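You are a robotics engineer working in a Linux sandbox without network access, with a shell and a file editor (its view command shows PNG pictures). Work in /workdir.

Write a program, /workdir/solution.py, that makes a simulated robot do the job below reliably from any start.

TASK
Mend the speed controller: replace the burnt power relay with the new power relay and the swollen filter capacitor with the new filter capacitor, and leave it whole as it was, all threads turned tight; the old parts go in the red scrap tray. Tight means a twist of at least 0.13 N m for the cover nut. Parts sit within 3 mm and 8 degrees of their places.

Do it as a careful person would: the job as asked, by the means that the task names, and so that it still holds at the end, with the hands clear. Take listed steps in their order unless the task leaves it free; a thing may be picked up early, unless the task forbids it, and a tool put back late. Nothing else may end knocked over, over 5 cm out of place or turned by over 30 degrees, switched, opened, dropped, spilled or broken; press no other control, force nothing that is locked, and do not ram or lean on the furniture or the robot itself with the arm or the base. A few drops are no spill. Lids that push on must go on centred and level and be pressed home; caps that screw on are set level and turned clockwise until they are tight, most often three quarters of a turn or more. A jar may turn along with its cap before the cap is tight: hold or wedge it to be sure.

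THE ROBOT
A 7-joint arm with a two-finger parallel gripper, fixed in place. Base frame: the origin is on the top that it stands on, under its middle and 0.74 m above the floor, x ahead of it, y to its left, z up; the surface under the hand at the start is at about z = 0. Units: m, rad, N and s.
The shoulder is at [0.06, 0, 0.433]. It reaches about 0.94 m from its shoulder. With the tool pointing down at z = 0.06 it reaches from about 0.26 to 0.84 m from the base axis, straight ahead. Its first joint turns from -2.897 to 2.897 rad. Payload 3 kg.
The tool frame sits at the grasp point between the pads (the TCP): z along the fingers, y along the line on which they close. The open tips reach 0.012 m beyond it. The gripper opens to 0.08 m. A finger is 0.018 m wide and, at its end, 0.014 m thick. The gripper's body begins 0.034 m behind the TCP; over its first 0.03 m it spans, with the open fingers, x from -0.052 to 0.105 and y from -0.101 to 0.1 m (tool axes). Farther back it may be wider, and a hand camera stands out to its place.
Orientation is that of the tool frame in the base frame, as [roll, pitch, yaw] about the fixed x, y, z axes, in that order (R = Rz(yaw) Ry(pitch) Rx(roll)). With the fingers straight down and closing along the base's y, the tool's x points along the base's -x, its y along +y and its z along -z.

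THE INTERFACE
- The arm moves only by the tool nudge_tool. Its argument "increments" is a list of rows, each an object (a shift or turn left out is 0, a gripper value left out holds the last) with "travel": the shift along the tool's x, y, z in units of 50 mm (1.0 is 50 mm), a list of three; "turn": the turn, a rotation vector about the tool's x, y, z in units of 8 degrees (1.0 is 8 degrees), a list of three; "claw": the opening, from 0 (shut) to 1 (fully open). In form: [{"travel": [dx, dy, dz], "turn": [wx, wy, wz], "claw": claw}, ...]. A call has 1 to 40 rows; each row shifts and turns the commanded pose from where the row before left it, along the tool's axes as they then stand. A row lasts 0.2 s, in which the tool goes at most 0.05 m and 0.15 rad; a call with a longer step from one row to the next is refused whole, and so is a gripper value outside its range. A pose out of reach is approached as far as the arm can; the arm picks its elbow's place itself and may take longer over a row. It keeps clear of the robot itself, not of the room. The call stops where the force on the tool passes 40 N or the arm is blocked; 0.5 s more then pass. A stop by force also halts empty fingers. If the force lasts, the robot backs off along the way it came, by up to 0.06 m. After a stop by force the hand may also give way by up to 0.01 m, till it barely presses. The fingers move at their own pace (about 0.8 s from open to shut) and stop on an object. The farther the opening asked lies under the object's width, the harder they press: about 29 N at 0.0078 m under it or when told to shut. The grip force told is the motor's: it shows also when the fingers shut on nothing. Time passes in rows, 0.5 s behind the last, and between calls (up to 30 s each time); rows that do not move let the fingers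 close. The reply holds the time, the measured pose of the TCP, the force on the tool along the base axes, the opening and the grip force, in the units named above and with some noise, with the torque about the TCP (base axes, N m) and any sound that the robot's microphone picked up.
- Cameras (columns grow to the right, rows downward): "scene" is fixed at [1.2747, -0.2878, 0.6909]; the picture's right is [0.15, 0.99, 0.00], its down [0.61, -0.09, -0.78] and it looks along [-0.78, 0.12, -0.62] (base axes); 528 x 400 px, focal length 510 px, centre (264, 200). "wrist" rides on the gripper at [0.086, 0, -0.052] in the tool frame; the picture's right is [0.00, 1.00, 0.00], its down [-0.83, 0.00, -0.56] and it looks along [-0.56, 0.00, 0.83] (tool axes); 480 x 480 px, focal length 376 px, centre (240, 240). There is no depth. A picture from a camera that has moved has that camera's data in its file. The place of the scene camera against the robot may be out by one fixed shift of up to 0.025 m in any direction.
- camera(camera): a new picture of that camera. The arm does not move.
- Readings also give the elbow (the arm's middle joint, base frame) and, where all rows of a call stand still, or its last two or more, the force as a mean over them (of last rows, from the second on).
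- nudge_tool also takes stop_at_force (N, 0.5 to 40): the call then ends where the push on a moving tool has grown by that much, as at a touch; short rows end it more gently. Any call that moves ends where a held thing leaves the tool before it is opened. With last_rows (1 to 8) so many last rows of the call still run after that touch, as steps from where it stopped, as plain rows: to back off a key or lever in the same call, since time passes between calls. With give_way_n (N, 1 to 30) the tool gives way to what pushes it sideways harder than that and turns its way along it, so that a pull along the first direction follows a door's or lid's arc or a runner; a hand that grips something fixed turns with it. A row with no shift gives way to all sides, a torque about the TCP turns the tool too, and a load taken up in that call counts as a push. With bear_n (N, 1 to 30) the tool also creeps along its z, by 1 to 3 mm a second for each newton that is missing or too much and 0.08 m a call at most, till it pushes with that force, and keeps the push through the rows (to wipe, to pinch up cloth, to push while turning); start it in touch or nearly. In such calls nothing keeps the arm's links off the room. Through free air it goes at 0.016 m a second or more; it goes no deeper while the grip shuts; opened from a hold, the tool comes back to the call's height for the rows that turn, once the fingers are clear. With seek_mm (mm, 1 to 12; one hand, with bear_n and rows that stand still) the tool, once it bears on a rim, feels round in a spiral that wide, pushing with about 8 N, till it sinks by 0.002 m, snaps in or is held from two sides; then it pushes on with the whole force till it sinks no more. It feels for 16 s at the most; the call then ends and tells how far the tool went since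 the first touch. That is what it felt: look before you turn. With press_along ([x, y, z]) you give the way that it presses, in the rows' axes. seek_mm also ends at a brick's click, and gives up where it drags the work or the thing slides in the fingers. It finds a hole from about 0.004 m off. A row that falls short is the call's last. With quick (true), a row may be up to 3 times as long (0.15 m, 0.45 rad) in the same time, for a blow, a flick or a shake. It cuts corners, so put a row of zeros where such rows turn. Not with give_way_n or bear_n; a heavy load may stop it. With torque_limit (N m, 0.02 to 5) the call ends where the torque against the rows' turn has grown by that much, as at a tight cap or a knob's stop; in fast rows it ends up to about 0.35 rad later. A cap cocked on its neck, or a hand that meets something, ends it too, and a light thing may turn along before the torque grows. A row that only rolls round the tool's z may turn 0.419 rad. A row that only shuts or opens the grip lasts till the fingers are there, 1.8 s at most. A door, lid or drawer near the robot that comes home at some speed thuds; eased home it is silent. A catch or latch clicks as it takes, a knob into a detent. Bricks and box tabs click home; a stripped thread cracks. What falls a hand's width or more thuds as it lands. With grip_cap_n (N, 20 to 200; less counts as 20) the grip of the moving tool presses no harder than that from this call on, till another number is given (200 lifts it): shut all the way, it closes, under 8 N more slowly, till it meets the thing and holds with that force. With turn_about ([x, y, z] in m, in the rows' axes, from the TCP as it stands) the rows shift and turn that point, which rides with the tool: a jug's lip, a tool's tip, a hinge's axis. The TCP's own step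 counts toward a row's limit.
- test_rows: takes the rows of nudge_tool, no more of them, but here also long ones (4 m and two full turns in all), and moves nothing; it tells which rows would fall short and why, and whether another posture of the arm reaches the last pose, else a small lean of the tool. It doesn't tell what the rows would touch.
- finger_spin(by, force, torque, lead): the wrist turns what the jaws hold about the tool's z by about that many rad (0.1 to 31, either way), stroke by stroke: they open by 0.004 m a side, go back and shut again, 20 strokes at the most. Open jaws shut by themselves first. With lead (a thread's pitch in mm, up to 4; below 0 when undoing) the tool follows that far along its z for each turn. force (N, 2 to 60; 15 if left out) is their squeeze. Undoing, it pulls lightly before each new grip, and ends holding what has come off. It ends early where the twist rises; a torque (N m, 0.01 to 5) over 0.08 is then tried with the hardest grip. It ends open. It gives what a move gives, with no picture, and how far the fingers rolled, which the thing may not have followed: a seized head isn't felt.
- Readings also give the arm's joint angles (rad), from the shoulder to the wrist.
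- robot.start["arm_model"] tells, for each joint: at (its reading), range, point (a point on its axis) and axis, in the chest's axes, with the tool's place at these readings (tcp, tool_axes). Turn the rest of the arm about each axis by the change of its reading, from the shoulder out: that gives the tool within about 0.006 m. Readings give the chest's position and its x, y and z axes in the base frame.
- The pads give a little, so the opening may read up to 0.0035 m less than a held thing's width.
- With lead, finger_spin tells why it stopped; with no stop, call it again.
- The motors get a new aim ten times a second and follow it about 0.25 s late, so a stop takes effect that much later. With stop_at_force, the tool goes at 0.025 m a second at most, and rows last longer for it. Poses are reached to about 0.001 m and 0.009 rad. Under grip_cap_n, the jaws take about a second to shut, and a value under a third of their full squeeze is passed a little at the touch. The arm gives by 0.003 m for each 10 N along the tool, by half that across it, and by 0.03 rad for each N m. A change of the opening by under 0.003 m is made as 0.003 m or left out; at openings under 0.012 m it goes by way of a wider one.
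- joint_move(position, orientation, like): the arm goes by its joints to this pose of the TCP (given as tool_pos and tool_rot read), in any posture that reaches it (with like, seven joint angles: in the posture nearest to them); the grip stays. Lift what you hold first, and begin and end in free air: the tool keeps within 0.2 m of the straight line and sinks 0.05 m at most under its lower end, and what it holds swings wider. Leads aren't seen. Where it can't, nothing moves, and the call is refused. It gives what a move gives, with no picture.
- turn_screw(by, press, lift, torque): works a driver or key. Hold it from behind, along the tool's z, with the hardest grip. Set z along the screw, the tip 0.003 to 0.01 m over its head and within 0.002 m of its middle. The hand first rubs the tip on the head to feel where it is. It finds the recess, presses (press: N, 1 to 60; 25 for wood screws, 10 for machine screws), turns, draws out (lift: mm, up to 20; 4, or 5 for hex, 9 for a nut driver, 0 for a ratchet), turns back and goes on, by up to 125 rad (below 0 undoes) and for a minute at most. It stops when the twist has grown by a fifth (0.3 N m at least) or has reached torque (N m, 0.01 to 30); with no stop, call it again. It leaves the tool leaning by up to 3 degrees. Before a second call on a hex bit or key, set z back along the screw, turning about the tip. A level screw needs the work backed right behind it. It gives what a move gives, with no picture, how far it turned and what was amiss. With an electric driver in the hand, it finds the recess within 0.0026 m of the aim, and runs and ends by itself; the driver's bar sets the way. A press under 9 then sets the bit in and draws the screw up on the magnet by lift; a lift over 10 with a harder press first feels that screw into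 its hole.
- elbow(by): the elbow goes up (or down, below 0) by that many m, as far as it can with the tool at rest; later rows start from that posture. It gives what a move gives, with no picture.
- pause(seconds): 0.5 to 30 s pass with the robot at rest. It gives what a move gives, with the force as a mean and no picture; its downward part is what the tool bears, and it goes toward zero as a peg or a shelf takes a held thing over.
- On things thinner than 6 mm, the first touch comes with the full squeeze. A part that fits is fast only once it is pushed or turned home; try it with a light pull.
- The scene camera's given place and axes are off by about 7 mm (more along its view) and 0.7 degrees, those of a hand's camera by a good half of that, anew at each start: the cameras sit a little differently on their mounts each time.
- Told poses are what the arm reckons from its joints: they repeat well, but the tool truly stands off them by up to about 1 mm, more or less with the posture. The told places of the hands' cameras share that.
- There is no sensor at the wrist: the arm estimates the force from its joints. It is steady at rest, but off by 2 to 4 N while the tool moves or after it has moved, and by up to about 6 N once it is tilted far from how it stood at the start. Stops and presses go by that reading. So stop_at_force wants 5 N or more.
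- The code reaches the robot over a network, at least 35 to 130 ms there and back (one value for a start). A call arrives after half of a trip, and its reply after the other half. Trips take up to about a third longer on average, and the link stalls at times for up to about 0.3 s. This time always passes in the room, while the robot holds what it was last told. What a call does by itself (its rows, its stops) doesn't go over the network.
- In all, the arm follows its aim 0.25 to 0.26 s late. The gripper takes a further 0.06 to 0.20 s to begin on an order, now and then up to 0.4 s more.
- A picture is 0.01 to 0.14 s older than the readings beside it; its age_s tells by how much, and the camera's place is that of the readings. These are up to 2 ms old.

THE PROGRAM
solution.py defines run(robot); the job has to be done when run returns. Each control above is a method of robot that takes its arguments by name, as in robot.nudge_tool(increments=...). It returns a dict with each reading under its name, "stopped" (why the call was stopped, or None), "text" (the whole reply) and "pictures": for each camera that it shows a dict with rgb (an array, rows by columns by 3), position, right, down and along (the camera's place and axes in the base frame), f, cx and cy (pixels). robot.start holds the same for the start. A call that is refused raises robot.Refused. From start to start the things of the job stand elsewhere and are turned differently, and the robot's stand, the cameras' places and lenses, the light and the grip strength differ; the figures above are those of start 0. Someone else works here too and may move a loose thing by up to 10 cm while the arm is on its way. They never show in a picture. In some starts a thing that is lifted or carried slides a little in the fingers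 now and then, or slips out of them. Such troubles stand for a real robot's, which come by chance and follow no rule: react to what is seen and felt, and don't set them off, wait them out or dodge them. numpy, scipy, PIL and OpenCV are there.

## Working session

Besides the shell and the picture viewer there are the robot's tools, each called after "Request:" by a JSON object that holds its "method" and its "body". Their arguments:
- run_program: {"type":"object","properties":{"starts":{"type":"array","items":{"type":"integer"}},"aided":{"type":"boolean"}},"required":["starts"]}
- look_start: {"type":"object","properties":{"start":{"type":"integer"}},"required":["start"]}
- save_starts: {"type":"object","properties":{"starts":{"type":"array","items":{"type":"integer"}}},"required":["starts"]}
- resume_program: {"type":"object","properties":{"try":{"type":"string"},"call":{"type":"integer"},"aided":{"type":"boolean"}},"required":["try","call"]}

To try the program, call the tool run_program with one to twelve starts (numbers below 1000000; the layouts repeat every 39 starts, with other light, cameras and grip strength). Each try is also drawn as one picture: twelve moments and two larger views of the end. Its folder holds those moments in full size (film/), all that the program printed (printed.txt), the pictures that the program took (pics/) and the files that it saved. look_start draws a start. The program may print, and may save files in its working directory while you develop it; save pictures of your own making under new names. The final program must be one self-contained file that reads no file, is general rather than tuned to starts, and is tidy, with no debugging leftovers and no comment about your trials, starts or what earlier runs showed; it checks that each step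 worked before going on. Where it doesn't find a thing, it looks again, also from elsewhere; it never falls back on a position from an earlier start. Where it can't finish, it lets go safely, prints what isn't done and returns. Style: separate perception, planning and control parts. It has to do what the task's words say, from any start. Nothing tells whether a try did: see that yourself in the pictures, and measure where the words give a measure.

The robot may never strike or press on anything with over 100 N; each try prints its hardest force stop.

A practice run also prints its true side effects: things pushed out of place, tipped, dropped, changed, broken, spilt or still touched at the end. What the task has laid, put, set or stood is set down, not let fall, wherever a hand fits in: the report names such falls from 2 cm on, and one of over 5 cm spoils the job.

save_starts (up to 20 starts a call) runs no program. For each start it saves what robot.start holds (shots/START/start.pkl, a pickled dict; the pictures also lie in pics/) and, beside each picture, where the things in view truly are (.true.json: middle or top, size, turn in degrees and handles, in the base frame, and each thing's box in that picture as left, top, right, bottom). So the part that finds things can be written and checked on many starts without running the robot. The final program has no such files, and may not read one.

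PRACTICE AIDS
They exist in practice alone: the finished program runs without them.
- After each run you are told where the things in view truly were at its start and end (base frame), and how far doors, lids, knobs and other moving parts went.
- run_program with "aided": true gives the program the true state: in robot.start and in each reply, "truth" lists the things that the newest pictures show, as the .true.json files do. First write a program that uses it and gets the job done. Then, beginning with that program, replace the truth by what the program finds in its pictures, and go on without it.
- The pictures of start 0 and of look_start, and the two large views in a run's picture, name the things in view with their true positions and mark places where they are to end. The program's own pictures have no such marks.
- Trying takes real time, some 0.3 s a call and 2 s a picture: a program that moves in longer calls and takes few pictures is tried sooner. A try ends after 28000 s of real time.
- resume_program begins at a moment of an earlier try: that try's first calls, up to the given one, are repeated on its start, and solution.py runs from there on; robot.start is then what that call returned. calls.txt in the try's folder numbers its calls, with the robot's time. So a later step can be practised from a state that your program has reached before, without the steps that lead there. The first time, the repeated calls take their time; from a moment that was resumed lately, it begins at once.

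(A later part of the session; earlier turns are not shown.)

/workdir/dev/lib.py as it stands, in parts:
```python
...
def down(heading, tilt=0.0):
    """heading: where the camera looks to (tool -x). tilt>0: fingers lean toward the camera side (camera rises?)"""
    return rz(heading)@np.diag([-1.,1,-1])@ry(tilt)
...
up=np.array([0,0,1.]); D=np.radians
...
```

View /workdir/tmp/m1.png

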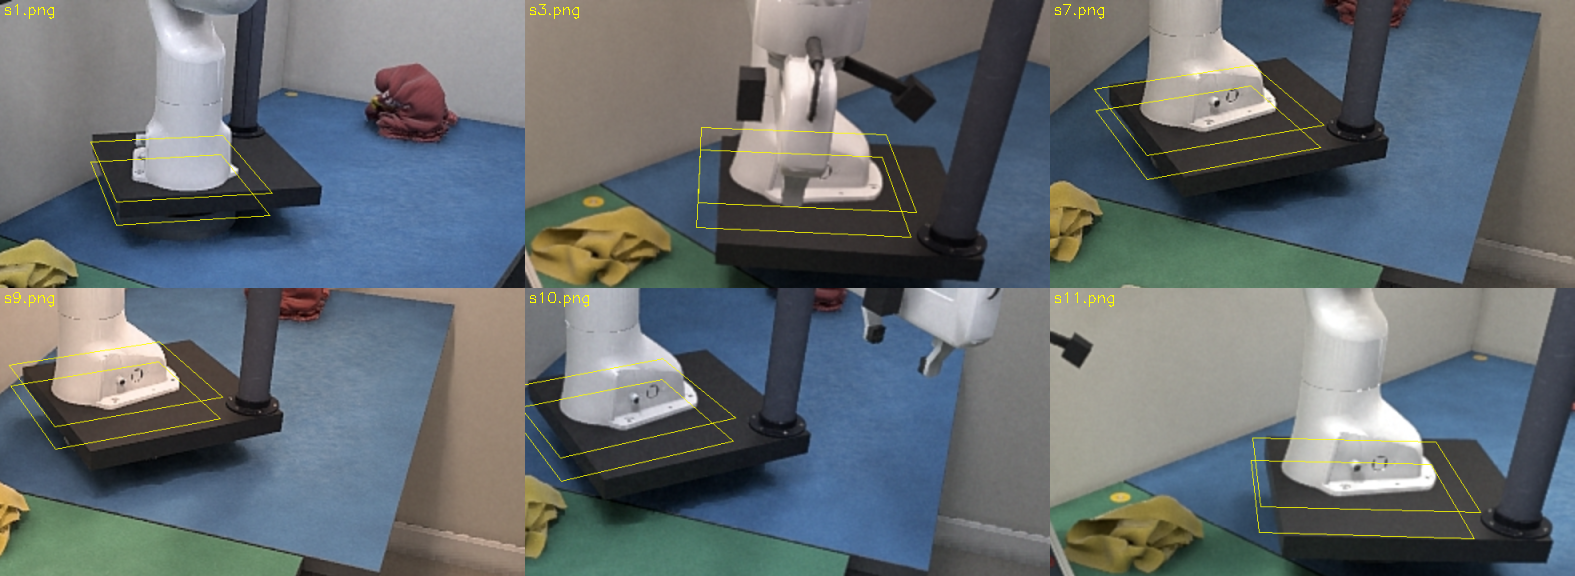

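```bash
mkdir -p /workdir/src && cd /workdir/src && cat > 00_head.py <<'E'
"""Mend the speed controller: open it, swap the relay and the capacitor, close it again.

The file has five parts: geometry, the models of the things, perception, planning and control,
followed by the job itself. Poses are 4 x 4 matrices in the base frame unless said otherwise.
The bench frame lies on the table under the middle of the controller, with x along the
controller towards the scrap tray's end of the jig and y towards the leaflet.
"""
import itertools

import cv2
import numpy as np
from scipy.optimize import least_squares
from scipy.spatial.transform import Rotation


class Setback(Exception):
    """A step did not work out; it may be tried again."""


# ------------------------------------------------------------------------------------------------
# Geometry
# ------------------------------------------------------------------------------------------------

X, Y, Z = np.eye(3)
DEG = np.pi / 180


def frame(position=(0, 0, 0), rotation=np.eye(3)):
    pose = np.eye(4)
    pose[:3, :3], pose[:3, 3] = rotation, position
    return pose


def turn(vector):
    """The rotation matrix of a rotation vector."""
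    return Rotation.from_rotvec(vector).as_matrix()


def turn_vector(rotation):
    return Rotation.from_matrix(rotation).as_rotvec()


def level(position, yaw=0.0):
    """An upright pose."""
    return frame(position, turn(yaw * Z))


def yaw_of(pose):
    return np.arctan2(pose[1, 0], pose[0, 0])


def inverse(pose):
    return frame(-pose[:3, :3].T @ pose[:3, 3], pose[:3, :3].T)


def carry(pose, points):
    return np.asarray(points, float) @ pose[:3, :3].T + pose[:3, 3]


def shifted(pose, offset):
    return frame(pose[:3, 3] + offset, pose[:3, :3])


def nudged(pose, step):
    """The pose shifted by step[:3] and turned about its own origin by step[3:]."""
    return frame(pose[:3, 3] + step[:3], turn(step[3:]) @ pose[:3, :3])


def gap(pose, other):
    """The distance and the angle between two poses."""
    return (np.linalg.norm(pose[:3, 3] - other[:3, 3]),
            np.linalg.norm(turn_vector(pose[:3, :3].T @ other[:3, :3])))


def unit(vector):
    return vector / np.linalg.norm(vector, axis=-1, keepdims=True)


def least_turn(start, end):
    """The smallest rotation that takes one unit vector to another."""
    axis = np.cross(start, end)
    sine = np.linalg.norm(axis)
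    return turn(axis / max(sine, 1e-12) * np.arctan2(sine, start @ end))


def hand_axes(heading, tilt=0.0):
    """Tool axes with the fingers down. The camera looks along the heading; a tilt lifts it."""
    return turn(heading * Z) @ np.diag([-1.0, 1.0, -1.0]) @ turn(tilt * Y)


class Block:
    """A box in space, given by its corners in the axes of a pose."""

    def __init__(self, pose, low, high):
        low, high = np.array(low, float), np.array(high, float)
        self.pose = pose @ frame((low + high) / 2)
        self.half = (high - low) / 2
        self.top = self.pose[2, 3] + np.abs(self.pose[2, :3]) @ self.half

    def distance(self, points):
        """How far the points lie outside of the box (below 0 inside)."""
        beyond = np.abs((points - self.pose[:3, 3]) @ self.pose[:3, :3]) - self.half
        outside = np.sqrt((np.maximum(beyond, 0) ** 2).sum(axis=-1))
        return outside + np.minimum(beyond.max(axis=-1), 0)

    def hides(self, eye, points):
        """Whether the box stands between the eye and each point."""
        start = (eye - self.pose[:3, 3]) @ self.pose[:3, :3]
        way = (points - eye) @ self.pose[:3, :3] + 1e-12
        near, far = (-self.half - start) / way, (self.half - start) / way
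        enter, leave = np.minimum(near, far).max(axis=-1), np.maximum(near, far).min(axis=-1)
        return (enter < leave) & (enter < 1) & (leave > 0)


E
cat > 30_kin.py <<'E'
# ------------------------------------------------------------------------------------------------
# Planning
# ------------------------------------------------------------------------------------------------

class Kinematics:
    """The arm's joints, for many postures at once."""

    LIMIT_MARGIN = 0.08
    STRAIGHTEST_ELBOW = 0.72

    def __init__(self, start):
        model = start["arm_model"]
        chest = frame(start["chest position"], np.array(start["chest axes"]).T)
        self.rest = np.array(model["at"])
        self.low, self.high = np.array(model["range"]).T + np.array([[1], [-1]]) * self.LIMIT_MARGIN
        self.low[3] = self.STRAIGHTEST_ELBOW
        self.points = carry(chest, model["point"])
        self.axes = unit(np.array(model["axis"]) @ chest[:3, :3].T)
        self.tool = chest @ frame(model["tcp"], turn(turn_vector(np.array(model["tool_axes"]).T)))
        self.cross = np.array([np.cross(np.eye(3), axis) for axis in self.axes])

    def forward(self, postures):
        """The tool poses, and a point on each joint's axis and its direction."""
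        count = len(postures)
        change = (postures - self.rest)[:, :, None, None]
        turns = np.eye(3) + np.sin(change) * self.cross + (1 - np.cos(change)) * (self.cross @ self.cross)
        rotation, offset = np.tile(np.eye(3), (count, 1, 1)), np.zeros((count, 3))
        points, axes = np.zeros((2, count, 7, 3))
        for joint in range(7):
            points[:, joint] = rotation @ self.points[joint] + offset
            axes[:, joint] = rotation @ self.axes[joint]
            rotation = rotation @ turns[:, joint]
            offset = points[:, joint] - rotation @ self.points[joint]
        poses = np.tile(np.eye(4), (count, 1, 1))
        poses[:, :3, :3] = rotation @ self.tool[:3, :3]
        poses[:, :3, 3] = rotation @ self.tool[:3, 3] + offset
        return poses, points, axes

    def solve(self, poses, seed=None):
        """Postures with the elbow up for these tool poses, and whether each one gets there."""
        poses = np.asarray(poses)
        postures = self._guess(poses) if seed is None else np.broadcast_to(seed, (len(poses), 7))
        for sweep in range(36):
            postures = np.clip(postures, self.low, self.high)
            reached, points, axes = self.forward(postures)
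            twist = Rotation.from_matrix(poses[:, :3, :3] @ reached[:, :3, :3].transpose(0, 2, 1))
            error = np.hstack([poses[:, :3, 3] - reached[:, :3, 3], 0.3 * twist.as_rotvec()])
            lever = np.cross(axes, reached[:, None, :3, 3] - points)
            transposed = np.concatenate([lever, 0.3 * axes], axis=2)
            jacobian = transposed.transpose(0, 2, 1)
            wish = np.maximum(0, self.low + 0.25 - postures) - np.maximum(0, postures - self.high + 0.25)
            wish[:, 3] = 0
            wish[:, 2] -= 0.4 * postures[:, 2]
            wish *= sweep < 26
            left = error[:, :, None] - jacobian @ wish[:, :, None]
            step = wish + (transposed @ np.linalg.solve(jacobian @ transposed + 1e-4 * np.eye(6), left))[..., 0]
            postures = postures + step / np.maximum(1, np.abs(step).max(axis=1, keepdims=True) / 0.4)
        postures = np.clip(postures, self.low, self.high)
        return postures, (np.linalg.norm(error, axis=1) < 4e-4) & (np.abs(postures[:, 2]) < 0.8)

    def _guess(self, poses):
        bearing = np.arctan2(poses[:, 1, 3], poses[:, 0, 3] - self.points[0, 0])
        heading = np.arctan2(-poses[:, 0, 1], poses[:, 1, 1])
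        middle = (self.low[6] + self.high[6]) / 2
        postures = np.tile([0, 0.7, 0, 1.8, 0, 0.7, 0], (len(poses), 1))
        postures[:, 0] = bearing
        postures[:, 6] = (bearing - heading - middle + np.pi) % (2 * np.pi) - np.pi + middle
        return postures

    def strain(self, postures):
        """How awkward the postures are: 0 well inside all limits, about 1 at a limit."""
        room = np.minimum(postures - self.low, self.high - postures)
        return (np.maximum(0, 1 - room / 0.35) ** 2).sum(axis=1) + 0.3 * np.abs(postures[:, 2])


def skin(near, far, spacing):
    """Points on the walls and ends of a prism between two four-cornered faces."""
    near, far = np.array(near, float), np.array(far, float)
    counts = [2 + int(np.linalg.norm(edge) / spacing) for edge in
              (near[1] - near[0], near[3] - near[0], far[0] - near[0])]
    a, b, c = (part.reshape(-1, 1) for part in np.meshgrid(*(np.linspace(0, 1, n) for n in counts)))
    ends = [(1 - b) * ((1 - a) * face[0] + a * face[1]) + b * ((1 - a) * face[3] + a * face[2])
            for face in (near, far)]
    return ((1 - c) * ends[0] + c * ends[1])[((a % 1 == 0) | (b % 1 == 0) | (c % 1 == 0))[:, 0]]


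def slab(z, x_range, y_range):
    (x0, x1), (y0, y1) = x_range, y_range
    return [(x0, y0, z), (x1, y0, z), (x1, y1, z), (x0, y1, z)]


CAMERA_CORNERS = [(0.094, -0.049), (0.106, -0.067), (0.087, -0.081), (0.074, -0.062)]
HAND_BODY = np.vstack([
    skin(slab(-0.034, (-0.02, 0.02), (-0.1, 0.1)), slab(-0.06, (-0.025, 0.025), (-0.101, 0.101)), 0.009),
    skin(slab(-0.075, (-0.028, 0.028), (-0.1, 0.1)), slab(-0.105, (-0.032, 0.032), (-0.1, 0.1)), 0.02),
    skin(slab(-0.044, (-0.052, -0.029), (-0.016, 0.016)), slab(-0.08, (-0.052, -0.029), (-0.016, 0.016)), 0.01),
    skin([(x, -0.013, z) for x, z in CAMERA_CORNERS], [(x, 0.013, z) for x, z in CAMERA_CORNERS], 0.009),
    skin(slab(-0.07, (0.07, 0.08), (-0.008, 0.008)), slab(-0.095, (0.03, 0.04), (-0.008, 0.008)), 0.012),
    skin(slab(-0.12, (-0.04, 0.04), (-0.09, 0.04)), slab(-0.17, (-0.04, 0.04), (-0.09, 0.04)), 0.025),
])


def finger_points(opening):
    """Points on both fingers in the tool frame."""
    inner = opening / 2
    finger = skin(slab(0.012, (-0.009, 0.009), (inner, inner + 0.014)),
                  slab(-0.034, (-0.011, 0.011), (inner, inner + 0.026)), 0.008)
    return np.vstack([finger, finger * [1, -1, 1]])


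def nearest(points, blocks, sight=0.03):
    """For each set of points, the least distance to any block, up to the range of sight."""
    least = np.full(points.shape[:-1], sight)
    for block in blocks:
        low = points[..., 2] < block.top + sight
        least[low] = np.minimum(least[low], block.distance(points[low]))
    return least.min(axis=-1)


def carry_each(poses, points):
    return points @ poses[:, :3, :3].transpose(0, 2, 1) + poses[:, None, :3, 3]


E
```

```text
(no output)
```

```bash
cd /workdir; cat > tmp/a.py <<'E'
import cv2,numpy as np
L=[('005','004',(180,10,300,130)),('005','009',(330,230,450,350)),('005','029',(170,225,310,365)),('014','180',(200,20,280,100)),('014','177',(190,70,290,170)),('011','101',(190,120,310,240)),('011','101',(180,230,300,350)),('011','108',(160,300,320,460)),('008','066',(190,20,290,120)),('008','074',(240,195,370,325)),('014','189',(170,300,310,440)),('014','138',(160,220,320,380))]
out=[]
for r,n,(a,b,c,d) in L:
    im=cv2.imread(f'runs/{r}_start27/pics/{n}_wrist.png')[b:d,a:c]; out.append(cv2.resize(im,(380,380),interpolation=cv2.INTER_CUBIC))
cv2.imwrite('tmp/m1.png',np.vstack([np.hstack(out[i:i+4]) for i in (0,4,8)]))
E
python3 tmp/a.py
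```

```text
(no output)
```

View /workdir/tmp/m1.png

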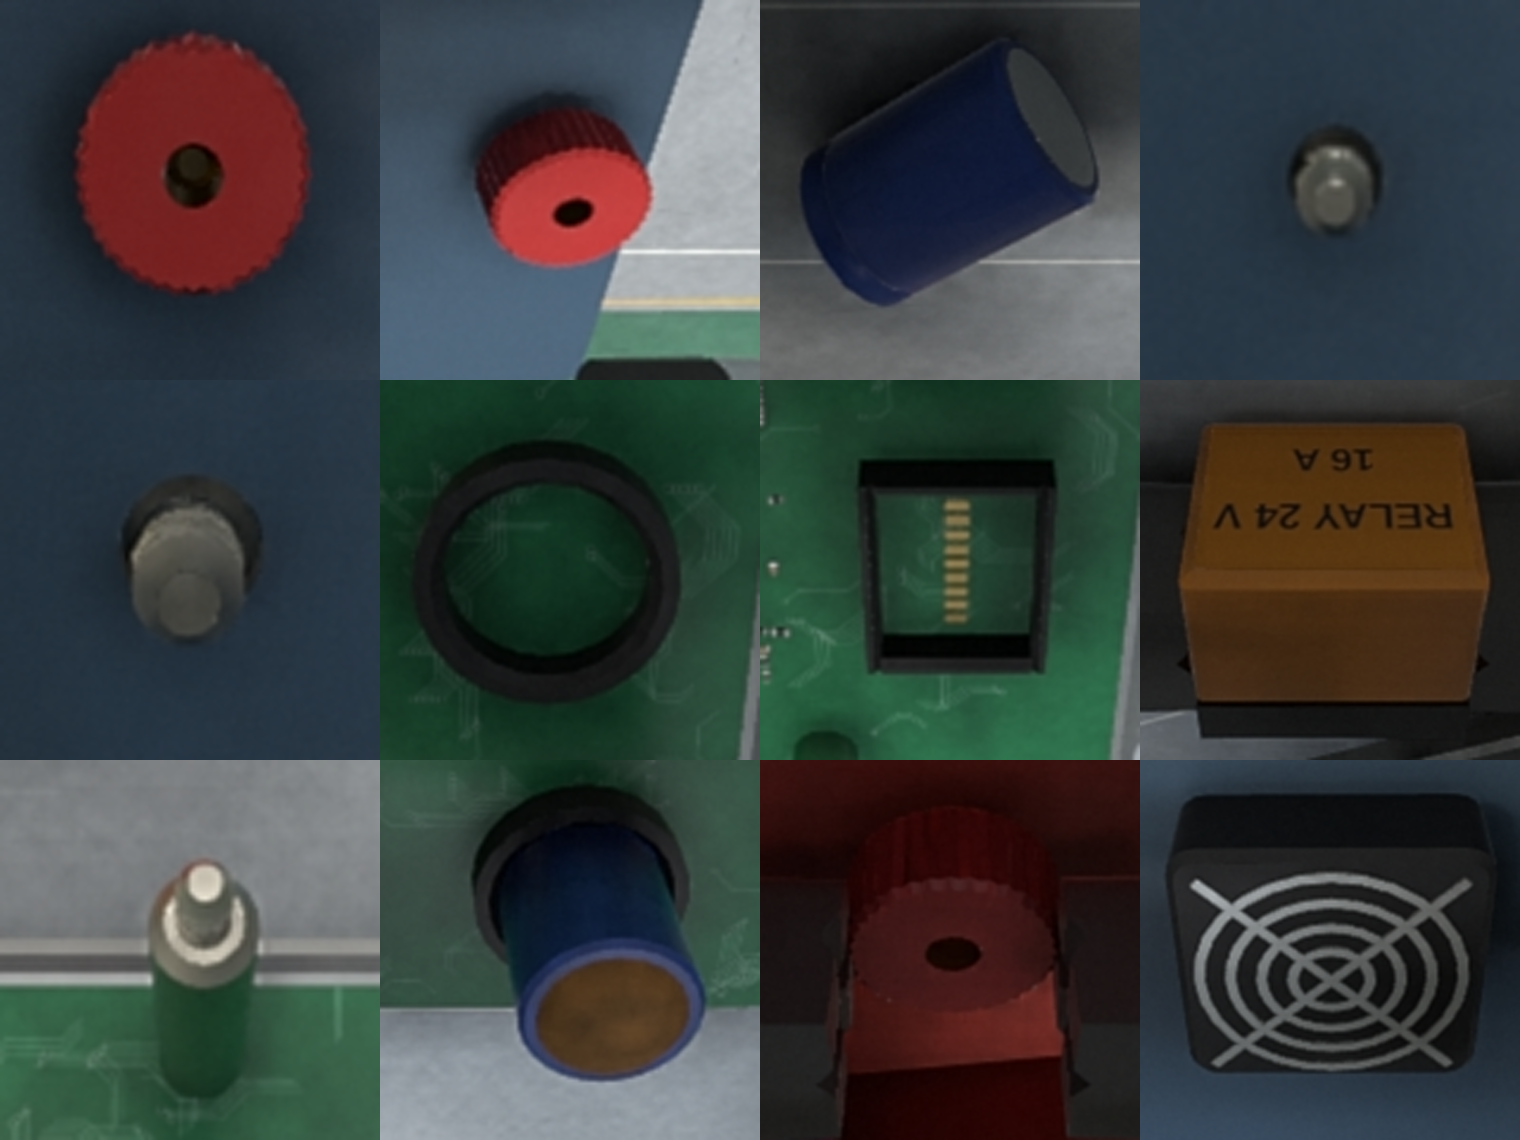

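```bash
cd /workdir/src && cat > 10_things.py <<'E'
# ------------------------------------------------------------------------------------------------
# The things
# ------------------------------------------------------------------------------------------------

def circle(radius, corners=24):
    angles = np.arange(corners) * 2 * np.pi / corners
    return radius * np.c_[np.cos(angles), np.sin(angles)]


def oblong(half_x, half_y, bevel=0.0005):
    x, y = half_x - bevel, half_y - bevel
    return np.array([(half_x, -y), (half_x, y), (x, half_y), (-x, half_y),
                     (-half_x, y), (-half_x, -y), (-x, -half_y), (x, -half_y)])


class Solid:
    """A convex body made of a stack of outlines.

    The colours are those of its bottom, of each band between two outlines and of its top.
    """

    def __init__(self, layers, colours, middle=(0, 0)):
        count = len(layers[0][1])
        self.corners = np.vstack([np.c_[outline + middle, np.full(count, z)] for z, outline in layers])
        ring = np.arange(count)
        self.faces, face_colours = [ring[::-1]], [colours[0]]
        for band in range(len(layers) - 1):
            for a, b in zip(ring, np.roll(ring, -1)):
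                self.faces.append(np.array([a, b, b + count, a + count]) + band * count)
                face_colours.append(colours[band + 1])
        self.faces.append(ring + (len(layers) - 1) * count)
        self.colours = np.array(face_colours + [colours[-1]])
        self.middles = np.array([self.corners[face].mean(axis=0) for face in self.faces])
        self.normals = unit(np.array([np.cross(self.corners[face], self.corners[np.roll(face, -1)]).sum(axis=0)
                                      for face in self.faces]))
        owner = {(a, b): index for index, face in enumerate(self.faces)
                 for a, b in zip(face, np.roll(face, -1))}
        self.edges = np.array(list(owner))
        self.own_face = np.array(list(owner.values()))
        self.other_face = np.array([owner[b, a] for a, b in owner])

    def showing(self, eye, colour=None):
        """Which faces, or which of that colour, an eye in the body's own axes sees."""
        seen = ((eye - self.middles) * self.normals).sum(axis=1) > 0
        return seen if colour is None else seen & (self.colours == colour)

    def border(self, eye, colour):
        """The ends of the edges round what shows in that colour, anticlockwise as seen."""
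        seen = self.showing(eye, colour)
        return self.corners[self.edges[seen[self.own_face] & ~seen[self.other_face]]]


def prism(outline, low, high, colour, middle=(0, 0)):
    return Solid([(low, outline), (high, outline)], [colour] * 3, middle)


class Kind:
    """The size and the looks of a thing, about its own middle and with its own z up."""

    def __init__(self, half, colour, solids, is_round=False, two_ended=False):
        self.half, self.colour, self.solids = np.array(half), colour, solids
        self.is_round, self.two_ended = is_round, two_ended

    def extent(self, pose, way=Z):
        """How far the thing reaches from its middle along a direction."""
        share = np.abs(way @ pose[:3, :3])
        if self.is_round:
            return self.half[0] * np.hypot(share[0], share[1]) + self.half[2] * share[2]
        return self.half @ share

    def upright(self, pose):
        return (abs(pose[2, 2]) if self.two_ended else pose[2, 2]) > 0.9

    def block(self, pose, margin=0.0):
        return Block(pose, -self.half - margin, self.half + margin)


def capacitor_kind(top_colour):
    layers = [(-0.015, circle(0.0103)), (-0.0143, circle(0.011)), (0.0143, circle(0.011)),
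              (0.015, circle(0.0103)), (0.01502, circle(0.0092))]
    return Kind((0.011, 0.011, 0.015), "blue", [Solid(layers, ["blue"] * 5 + [top_colour])], is_round=True)


RELAY = Kind((0.014, 0.01, 0.014), "orange", [Solid(
    [(-0.014, oblong(0.014, 0.01)), (-0.007, oblong(0.014, 0.01)), (0.0134, oblong(0.014, 0.01)),
     (0.014, oblong(0.0134, 0.0094))], ["black", "black", "orange", "orange", "orange"])])
CAPACITOR = capacitor_kind("silver")
SWOLLEN_CAPACITOR = capacitor_kind("brown")
NUT = Kind((0.011, 0.011, 0.0065), "red", [Solid(
    [(-0.00652, circle(0.0026)), (-0.0065, circle(0.0108)), (0.0065, circle(0.0108)), (0.00652, circle(0.0026))],
    ["bore", "red", "red", "red", "bore"])], is_round=True, two_ended=True)
TRAY = Kind((0.063, 0.048, 0.011), "red", [prism(oblong(0.063, 0.048), -0.011, 0.011, "red")])
COVER = Kind((0.08, 0.052, 0.028), "slate", [prism(oblong(0.08, 0.052, 0.002), -0.028, 0.028, "slate")])

# Heights are above the table; places are in the bench frame.
JIG_LOW, JIG_HIGH = (-0.3, -0.13, 0.0), (0.3, 0.11, 0.008)
JIG_TOP = JIG_HIGH[2]
BOARD_TOP, SOCKET_TOP = 0.032, 0.038
COVER_SEAT, COVER_TOP = 0.048, 0.076
FAN_HALF, FAN_HEIGHT = 0.02, 0.015
STUD_X, STUD_TOP = 0.064, 0.083
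NUT_SEAT, NUT_ON_TIP = 0.0825, 0.088
THREAD_PITCH = 0.0008
TRAY_WALL = 0.004
RELAY_PLACE, CAPACITOR_PLACE = (-0.024, -0.02), (0.026, -0.02)
LEAFLET_WIDTH, LEAFLET_LENGTH, LEAFLET_LEAN = 0.42, 0.297, 26.6 * DEG


class Thing:
    """One thing on the bench: where it was last seen, or how it lies in the hand."""

    def __init__(self, name, kind, pose=None, fitted=False):
        self.name, self.kind, self.pose, self.fitted = name, kind, pose, fitted
        self.in_hand = None

    def blocks(self, pose=None):
        pose = self.pose if pose is None else pose
        half_x, half_y, half_z = self.kind.half
        if self.kind is COVER:
            return [self.kind.block(pose),
                    Block(pose, (-FAN_HALF, -FAN_HALF, half_z), (FAN_HALF, FAN_HALF, half_z + FAN_HEIGHT))]
        if self.kind is TRAY:
            turned = [pose, pose @ level((0, 0, 0), np.pi)]
            return ([Block(pose, -self.kind.half, (half_x, half_y, TRAY_WALL - half_z))]
                    + [Block(side, (half_x - TRAY_WALL, -half_y, -half_z), self.kind.half) for side in turned]
                    + [Block(side, (-half_x, half_y - TRAY_WALL, -half_z), self.kind.half) for side in turned])
        return [self.kind.block(pose)]


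class World:
    """What is known of the bench."""

    def __init__(self):
        self.bench = None
        self.leaflet = None
        self.cover = Thing("cover", COVER, fitted=True)
        self.nuts = [Thing(name, NUT, fitted=True) for name in ("first nut", "second nut")]
        self.old_relay = Thing("burnt relay", RELAY, fitted=True)
        self.old_capacitor = Thing("swollen capacitor", SWOLLEN_CAPACITOR, fitted=True)
        self.new_relay = Thing("new relay", RELAY)
        self.new_capacitor = Thing("new capacitor", CAPACITOR)
        self.tray = Thing("scrap tray", TRAY)
        self.things = [self.cover, self.tray, *self.nuts, self.old_relay, self.old_capacitor,
                       self.new_relay, self.new_capacitor]

    def set_bench(self, bench):
        """Place the controller, and with it all that is fitted to it."""
        for thing in self.things:
            if thing.fitted and thing.pose is not None:
                thing.pose = bench @ inverse(self.bench) @ thing.pose
        self.bench = bench

    def assume_closed(self, bench):
        """Place the controller as it is before the repair."""
        self.bench = bench
        self.cover.pose = bench @ frame((0, 0, COVER_SEAT))
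        for nut, x in zip(self.nuts, (STUD_X, -STUD_X)):
            nut.pose = bench @ frame((x, 0, NUT_SEAT))
        for part, place in ((self.old_relay, RELAY_PLACE), (self.old_capacitor, CAPACITOR_PLACE)):
            part.pose = bench @ frame((*place, BOARD_TOP + part.kind.half[2]))

    def ground(self):
        """The table and the jig."""
        table = Block(np.eye(4), (-2, -2, -1), (2, 2, 0))
        return [table] if self.bench is None else [table, Block(self.bench, JIG_LOW, JIG_HIGH)]

    def controller(self):
        """The controller without its cover, its nuts and the parts that plug in."""
        pieces = [((-0.083, -0.055, 0), (0.083, 0.055, 0.02)), ((-0.078, -0.05, 0), (0.078, 0.05, BOARD_TOP)),
                  ((-0.053, 0.016, 0), (0.005, 0.04, 0.058)), ((0.016, 0.014, 0), (0.044, 0.042, 0.056)),
                  ((-0.042, -0.034, 0), (-0.006, -0.006, SOCKET_TOP)), ((0.011, -0.035, 0), (0.041, -0.005, SOCKET_TOP))]
        pieces += [((x - 0.0045, -0.0045, 0), (x + 0.0045, 0.0045, STUD_TOP)) for x in (STUD_X, -STUD_X)]
        return [Block(self.bench, low, high) for low, high in pieces]

    def surroundings(self):
        """The robot's own stand, the leaflet and the clutter at the back of the bench."""
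        blocks = [Block(np.eye(4), (-0.21, -0.13, 0), (0.16, 0.26, 0.1)),
                  Block(np.eye(4), (-0.12, -0.08, 0), (0.14, 0.08, 0.5)),
                  Block(np.eye(4), (-0.19, 0.15, 0), (-0.08, 0.26, 0.9))]
        if self.bench is None:
            return blocks + [Block(np.eye(4), (0.2, -1, 0), (1.2, 1, 0.27))]
        blocks.append(Block(self.bench, (-0.5, 0.19, 0), (0.48, 0.5, 0.06)))
        if self.leaflet is None:
            unsure = self.bench @ frame((0, 0.09, 0), turn(-LEAFLET_LEAN * X))
            return blocks + [Block(unsure, (-0.33, 0, -0.1), (0.33, 0.2, LEAFLET_LENGTH))]
        side = LEAFLET_WIDTH / 2 + 0.01
        return blocks + [Block(self.leaflet, (-side, -0.004, -0.1), (side, 0.15, LEAFLET_LENGTH + 0.005))]

    def obstacles(self, but=()):
        """All that stands on the ground, but for these things and what is in the hand."""
        blocks = self.surroundings() + ([] if self.bench is None else self.controller())
        for thing in self.things:
            if thing.pose is not None and thing.in_hand is None and thing not in but:
                blocks += thing.blocks()
        return blocks

    def held(self):
        return next((thing for thing in self.things if thing.in_hand is not None), None)


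E
cat > 32_plan.py <<'E'
class Planner:
    """Chooses poses of the hand that the arm reaches and that keep clear of all things."""

    def __init__(self, kinematics, world):
        self.kinematics, self.world = kinematics, world

    def arm_room(self, postures, blocks):
        """The clearance of the wrist and the forearm, taken as a chain of balls."""
        poses, joints, _ = self.kinematics.forward(postures)
        flange = poses[:, :3, 3] - 0.21 * poses[:, :3, 2]
        balls = [(flange, 0.065), (flange - 0.045 * poses[:, :3, 2], 0.055), (joints[:, 4], 0.075)]
        balls += [(joints[:, 4] + share * (joints[:, 3] - joints[:, 4]), 0.11) for share in (0.2, 0.45)]
        return np.min([nearest(middle[:, None], blocks, radius + 0.03) - radius for middle, radius in balls], axis=0)

    def room(self, poses, postures, opening, but=()):
        """The clearance of the hand and the arm in each pose.

        The finger tips may come close to the ground; they only have to stay above it.
        """
        ground, blocks = self.world.ground(), self.world.obstacles(but)
        fingers = carry_each(poses, finger_points(opening))
        return np.min([nearest(carry_each(poses, HAND_BODY), ground + blocks),
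                       nearest(fingers, blocks) + 0.002,
                       np.where(nearest(fingers, ground) > 0.001, 0.03, -1),
                       self.arm_room(postures, ground + blocks)], axis=0)

    def rate(self, poses, opening, but=(), least=0.004, hover=0.0):
        """A cost for each pose, endless where the hand cannot be, and the postures."""
        poses = np.asarray(poses)
        postures, good = self.kinematics.solve(poses)
        if hover and good.any():
            above = poses[good]
            above[:, 2, 3] += hover
            good[good] = self.kinematics.solve(above, postures[good])[1]
        cost = np.full(len(poses), np.inf)
        if good.any():
            room = self.room(poses[good], postures[good], opening, but)
            tight = np.maximum(0, 1 - (room - least) / 0.016) ** 2
            cost[good] = np.where(room >= least, 2 * tight + self.kinematics.strain(postures[good]), np.inf)
        return cost, postures

    def viewpoint(self, target, distance, posture, mount, tilts=(0, 17, 34), unlike=(), lift=0.1):
        """A pose of the hand from which its camera sees the target well, or None.

        The target shows a little above the middle of the picture. Directions of view near
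        those in `unlike` are avoided.
        """
        sight = unit(mount[:3, 2] - lift * mount[:3, 1])
        poses, costs = [], []
        for heading, tilt, reach in itertools.product(np.arange(0, 360, 20), tilts, (1, 1.25, 1.6)):
            axes = hand_axes(heading * DEG, tilt * DEG)
            way = axes @ sight
            poses.append(frame(target - reach * distance * way - axes @ mount[:3, 3], axes))
            alike = sum(max(0, 1 - np.arccos(min(1, way @ other)) / (40 * DEG)) for other in unlike)
            costs.append(3 * (reach - 1) + 8 * alike + 1.5 * (1 + way[2]))
        poses = np.array(poses)
        cost, postures = self.rate(poses, 0.08, least=0.02)
        cost += costs + 0.4 * np.abs(postures - posture).max(axis=1)
        around = target + 0.012 * np.array([X, -X, Y, -Y])
        blocks = [block for block in self.world.obstacles() if block.distance(target) > 0.012]
        for index in np.nonzero(np.isfinite(cost))[0]:
            eye = carry(poses[index], mount[:3, 3])
            cost[index] += 5 * np.any([block.hides(eye, around) for block in blocks], axis=0).mean()
        return poses[np.argmin(cost)] if np.isfinite(cost.min()) else None

    def sweep_room(self, start, end, opening):
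        """The least clearance of the hand and its load while the joints run from start to end."""
        steps = 6 + int(np.abs(end - start).max() / 0.05)
        postures = np.linspace(start, end, steps)
        poses = self.kinematics.forward(postures)[0]
        room = self.room(poses, postures, opening)
        load = self.world.held()
        if load:
            x, y, z = load.kind.half
            points = carry(load.in_hand, skin(slab(-z, (-x, x), (-y, y)), slab(z, (-x, x), (-y, y)), 0.01))
            room = np.minimum(room, nearest(carry_each(poses, points), self.world.ground() + self.world.obstacles()))
        return room.min() - min(0.012, room[0] - 0.002, room[-1] - 0.002)

    def route(self, posture, goal, opening):
        """Poses and postures by which the joints take the hand to the goal, as low as is safe."""
        start = self.kinematics.forward(posture[None])[0][0]
        (end,), (good,) = self.kinematics.solve([goal])
        if not good:
            raise Setback("a pose is out of reach")
        if self.sweep_room(posture, end, opening) >= 0:
            return [(goal, end)]
        lower = min(start[2, 3], goal[2, 3])
        for height in lower + np.array([0.025, 0.05, 0.075, 0.1, 0.14, 0.19, 0.25, 0.32]):
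            legs = [(shifted(pose, (height - pose[2, 3]) * Z), seed)
                    for pose, seed in ((start, posture), (goal, end)) if pose[2, 3] < height - 0.005]
            postures, good = self.kinematics.solve([pose for pose, _ in legs], [seed for _, seed in legs])
            chain = [posture, *postures, end]
            if good.all() and all(self.sweep_room(a, b, opening) >= 0 for a, b in zip(chain, chain[1:])):
                return list(zip([pose for pose, _ in legs] + [goal], chain[1:]))
        raise Setback("there is no free way for the arm")


E
cat > 40_arm.py <<'E'
# ------------------------------------------------------------------------------------------------
# Control
# ------------------------------------------------------------------------------------------------

class Arm:
    """Moves the hand and keeps its latest readings."""

    FULL_OPENING = 0.08

    def __init__(self, robot):
        self.robot = robot
        self.sounds = ""
        self.note(robot.start)

    def note(self, reply):
        self.pose = frame(reply["tool_pos"], Rotation.from_euler("xyz", reply["tool_rot"]).as_matrix())
        self.posture = np.array(reply["joint angles"])
        self.opening = reply["opening"]
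        self.force = np.array(reply.get("mean force", reply["wrist_force"]))
        self.torque = np.array(reply["ft_torque"])
        self.sounds += str(reply.get("heard", ""))
        self.stopped = reply["stopped"]

    @staticmethod
    def rows(poses):
        """The rows that lead from each pose to the next."""
        steps = [inverse(start) @ end for start, end in zip(poses, poses[1:])]
        return [{"travel": (step[:3, 3] / 0.05).tolist(), "turn": (turn_vector(step[:3, :3]) / (8 * DEG)).tolist()}
                for step in steps]

    def send(self, rows, **options):
        """Run the rows; tell whether they ran to their end."""
        for first in range(0, len(rows), 40):
            try:
                self.note(self.robot.nudge_tool(increments=rows[first:first + 40], **options))
            except self.robot.Refused as refusal:
                raise Setback(f"a move was refused ({refusal})")
            if self.stopped:
                return False
        return True

    def glide(self, goal, speed=0.15, rest=0, **options):
        """Go straight to the goal; tell whether nothing stopped the hand."""
        distance, angle = gap(self.pose, goal)
        count = 1 + int(max(distance / (0.2 * speed), angle / 0.12))
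        whole = np.r_[goal[:3, 3] - self.pose[:3, 3], turn_vector(goal[:3, :3] @ self.pose[:3, :3].T)]
        path = [nudged(self.pose, share * whole) for share in np.linspace(0, 1, count + 1)]
        return self.send(self.rows(path) + [{}] * rest, **options)

    def settle(self, goal, tolerance=0.0002):
        """Bring the hand exactly to a pose close by, in free air."""
        for _ in range(4):
            distance, angle = gap(self.pose, goal)
            if distance < tolerance and angle < 0.004:
                return
            if not self.glide(goal, speed=0.08, rest=2):
                raise Setback("the hand met something")
        if gap(self.pose, goal)[0] > 0.002:
            raise Setback("the hand falls short of its aim")

    def swing(self, goal, posture):
        """Go to the goal by the joints."""
        try:
            self.note(self.robot.joint_move(
                position=goal[:3, 3].tolist(), like=posture.tolist(),
                orientation=Rotation.from_matrix(goal[:3, :3]).as_euler("xyz").tolist()))
        except self.robot.Refused as refusal:
            raise Setback(f"a move was refused ({refusal})")
        if self.stopped:
            raise Setback(f"the arm was stopped on its way ({self.stopped})")

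    def claw(self, opening):
        self.send([{"claw": min(1.0, opening / self.FULL_OPENING)}])

    def rest(self, rows=3):
        self.send([{}] * rows)

    def picture(self, camera):
        return self.robot.camera(camera=camera)["pictures"][camera]


E
cat > ../dev/collect.py <<'E'

import pickle,os
def run(robot):
    np.set_printoptions(precision=4,suppress=True,linewidth=160)
    T={}
    for t in robot.start['truth']: T.setdefault(t['name'],t)
    w=World(); arm=Arm(robot); kin=Kinematics(robot.start); pl=Planner(kin,w)
    c=T['vented cover']; w.assume_closed(level((*c['centre'][:2],0),c['yaw']*DEG))
    pic=robot.start['pictures']['wrist']
    mount=inverse(arm.pose)@frame(pic['position'],np.c_[pic['right'],pic['down'],pic['along']])
    data=[]
    def go(p):
        for pose,q in pl.route(arm.posture,p,0.08): arm.swing(pose,q)
        e=gap(arm.pose,p); print('go',p[:3,3],round(e[0]*1000,2),round(e[1],4),np.abs(arm.posture-q).max().round(3),arm.posture.round(2))
    def snap(tag,cam='wrist'):
        r=robot.camera(camera=cam); data.append(dict(tag=tag,pic=r['pictures'][cam],tool=arm.pose,truth=r['truth'],opening=arm.opening))
    data.append(dict(tag='scene0',pic=robot.start['pictures']['scene'],tool=arm.pose,truth=robot.start['truth'],opening=0.08))
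    arm.glide(shifted(arm.pose,max(0,0.36-arm.pose[2,3])*Z))
    b=np.arctan2(w.bench[1,3],w.bench[0,3]-0.06)
    for x in (0.28,0.04,-0.15):
        p=pl.viewpoint(carry(w.bench,(x,-0.03,0.01)),0.40,arm.posture,mount,tilts=(17,26,34)); go(p); snap('over')
    for q7,off,z in ((-3.1,(0,0),0.17),(-1.55,(0,0),0.17),(0,(0,0),0.17),(1.55,(0,0),0.17),(0.3,(0.06,-0.03),0.21)):
        go(frame(carry(w.bench,(*off,z)),hand_axes(b-q7))); snap('cal')
    snap('scene','scene')
    for n in ('new power relay','new filter capacitor'):
        un=[]
        for k in range(3):
            t=[t for t in data[-1]['truth'] if t['name']==n]
            if t: T[n]=t[0]
            if n not in T: break
            p=pl.viewpoint(np.array(T[n]['centre']),0.19,arm.posture,mount,unlike=un)
            if p is None: print('no view'); break
            un.append((p@mount)[:3,2]); go(p); snap(n)
    for k in range(3):
        g=nudged(arm.pose,np.r_[np.random.randn(3)*0.006+[0,0,0.01],0,0,0.02])
        for j in range(3):
            arm.glide(g,speed=0.08,rest=2); print('settle',j,(arm.pose[:3,3]-g[:3,3])*1000,round(gap(arm.pose,g)[1],4))
    pickle.dump(data,open('data.pkl','wb'))
E
cd /workdir; cat src/00_head.py src/10_things.py src/30_kin.py src/32_plan.py src/40_arm.py dev/collect.py > solution.py
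cat > tmp/a.py <<'E'
import sys,pickle,time; sys.path.insert(0,'/workdir')
from solution import *
s=pickle.load(open('shots/13/start.pkl','rb')); kin=Kinematics(s); w=World(); pl=Planner(kin,w)
import json; T={t['name']:t for t in json.load(open('shots/13/pics/000_scene.true.json'))['things']}
c=T['vented cover']; w.assume_closed(level((*c['centre'][:2],0),c['yaw']*DEG))
pose=frame(s['tool_pos'],Rotation.from_euler('xyz',s['tool_rot']).as_matrix()); q=np.array(s['joint angles'])
print(gap(kin.forward(q[None])[0][0],pose),len(HAND_BODY),len(finger_points(0.03)))
pic=s['pictures']['wrist']; mount=inverse(pose)@frame(pic['position'],np.c_[pic['right'],pic['down'],pic['along']]); print(mount.round(4))
t=time.time(); p=pl.viewpoint(np.array(T['new power relay']['centre']),0.19,q,mount); print(p,time.time()-t)
t=time.time(); print(pl.route(q,p,0.08),time.time()-t)
E
python3 tmp/a.py
```

```text
(np.float64(0.0008450989220814445), np.float64(0.0024693014281686647)) 802 148
[[ 5.000e-04 -8.281e-01 -5.605e-01  8.570e-02]
 [ 1.000e+00 -8.000e-04  2.200e-03  2.000e-04]
 [-2.300e-03 -5.605e-01  8.281e-01 -5.260e-02]
 [ 0.000e+00  0.000e+00  0.000e+00  1.000e+00]]
[[-0.16606058  0.98480775 -0.05076981  0.65841637]
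 [ 0.94177634  0.17364818  0.28792992  0.15924975]
 [ 0.2923717   0.         -0.95630476  0.12893291]
 [ 0.          0.          0.          1.        ]] 0.13027620315551758
[(array([[-0.16606058,  0.98480775, -0.05076981,  0.65841637],
       [ 0.94177634,  0.17364818,  0.28792992,  0.15924975],
       [ 0.2923717 ,  0.        , -0.95630476,  0.12893291],
       [ 0.        ,  0.        ,  0.        ,  1.        ]]), array([0.20943839, 0.69892331, 0.01359599, 1.89567443, 0.52707864,
       0.5993002 , 1.17014234]))] 0.011797666549682617
```

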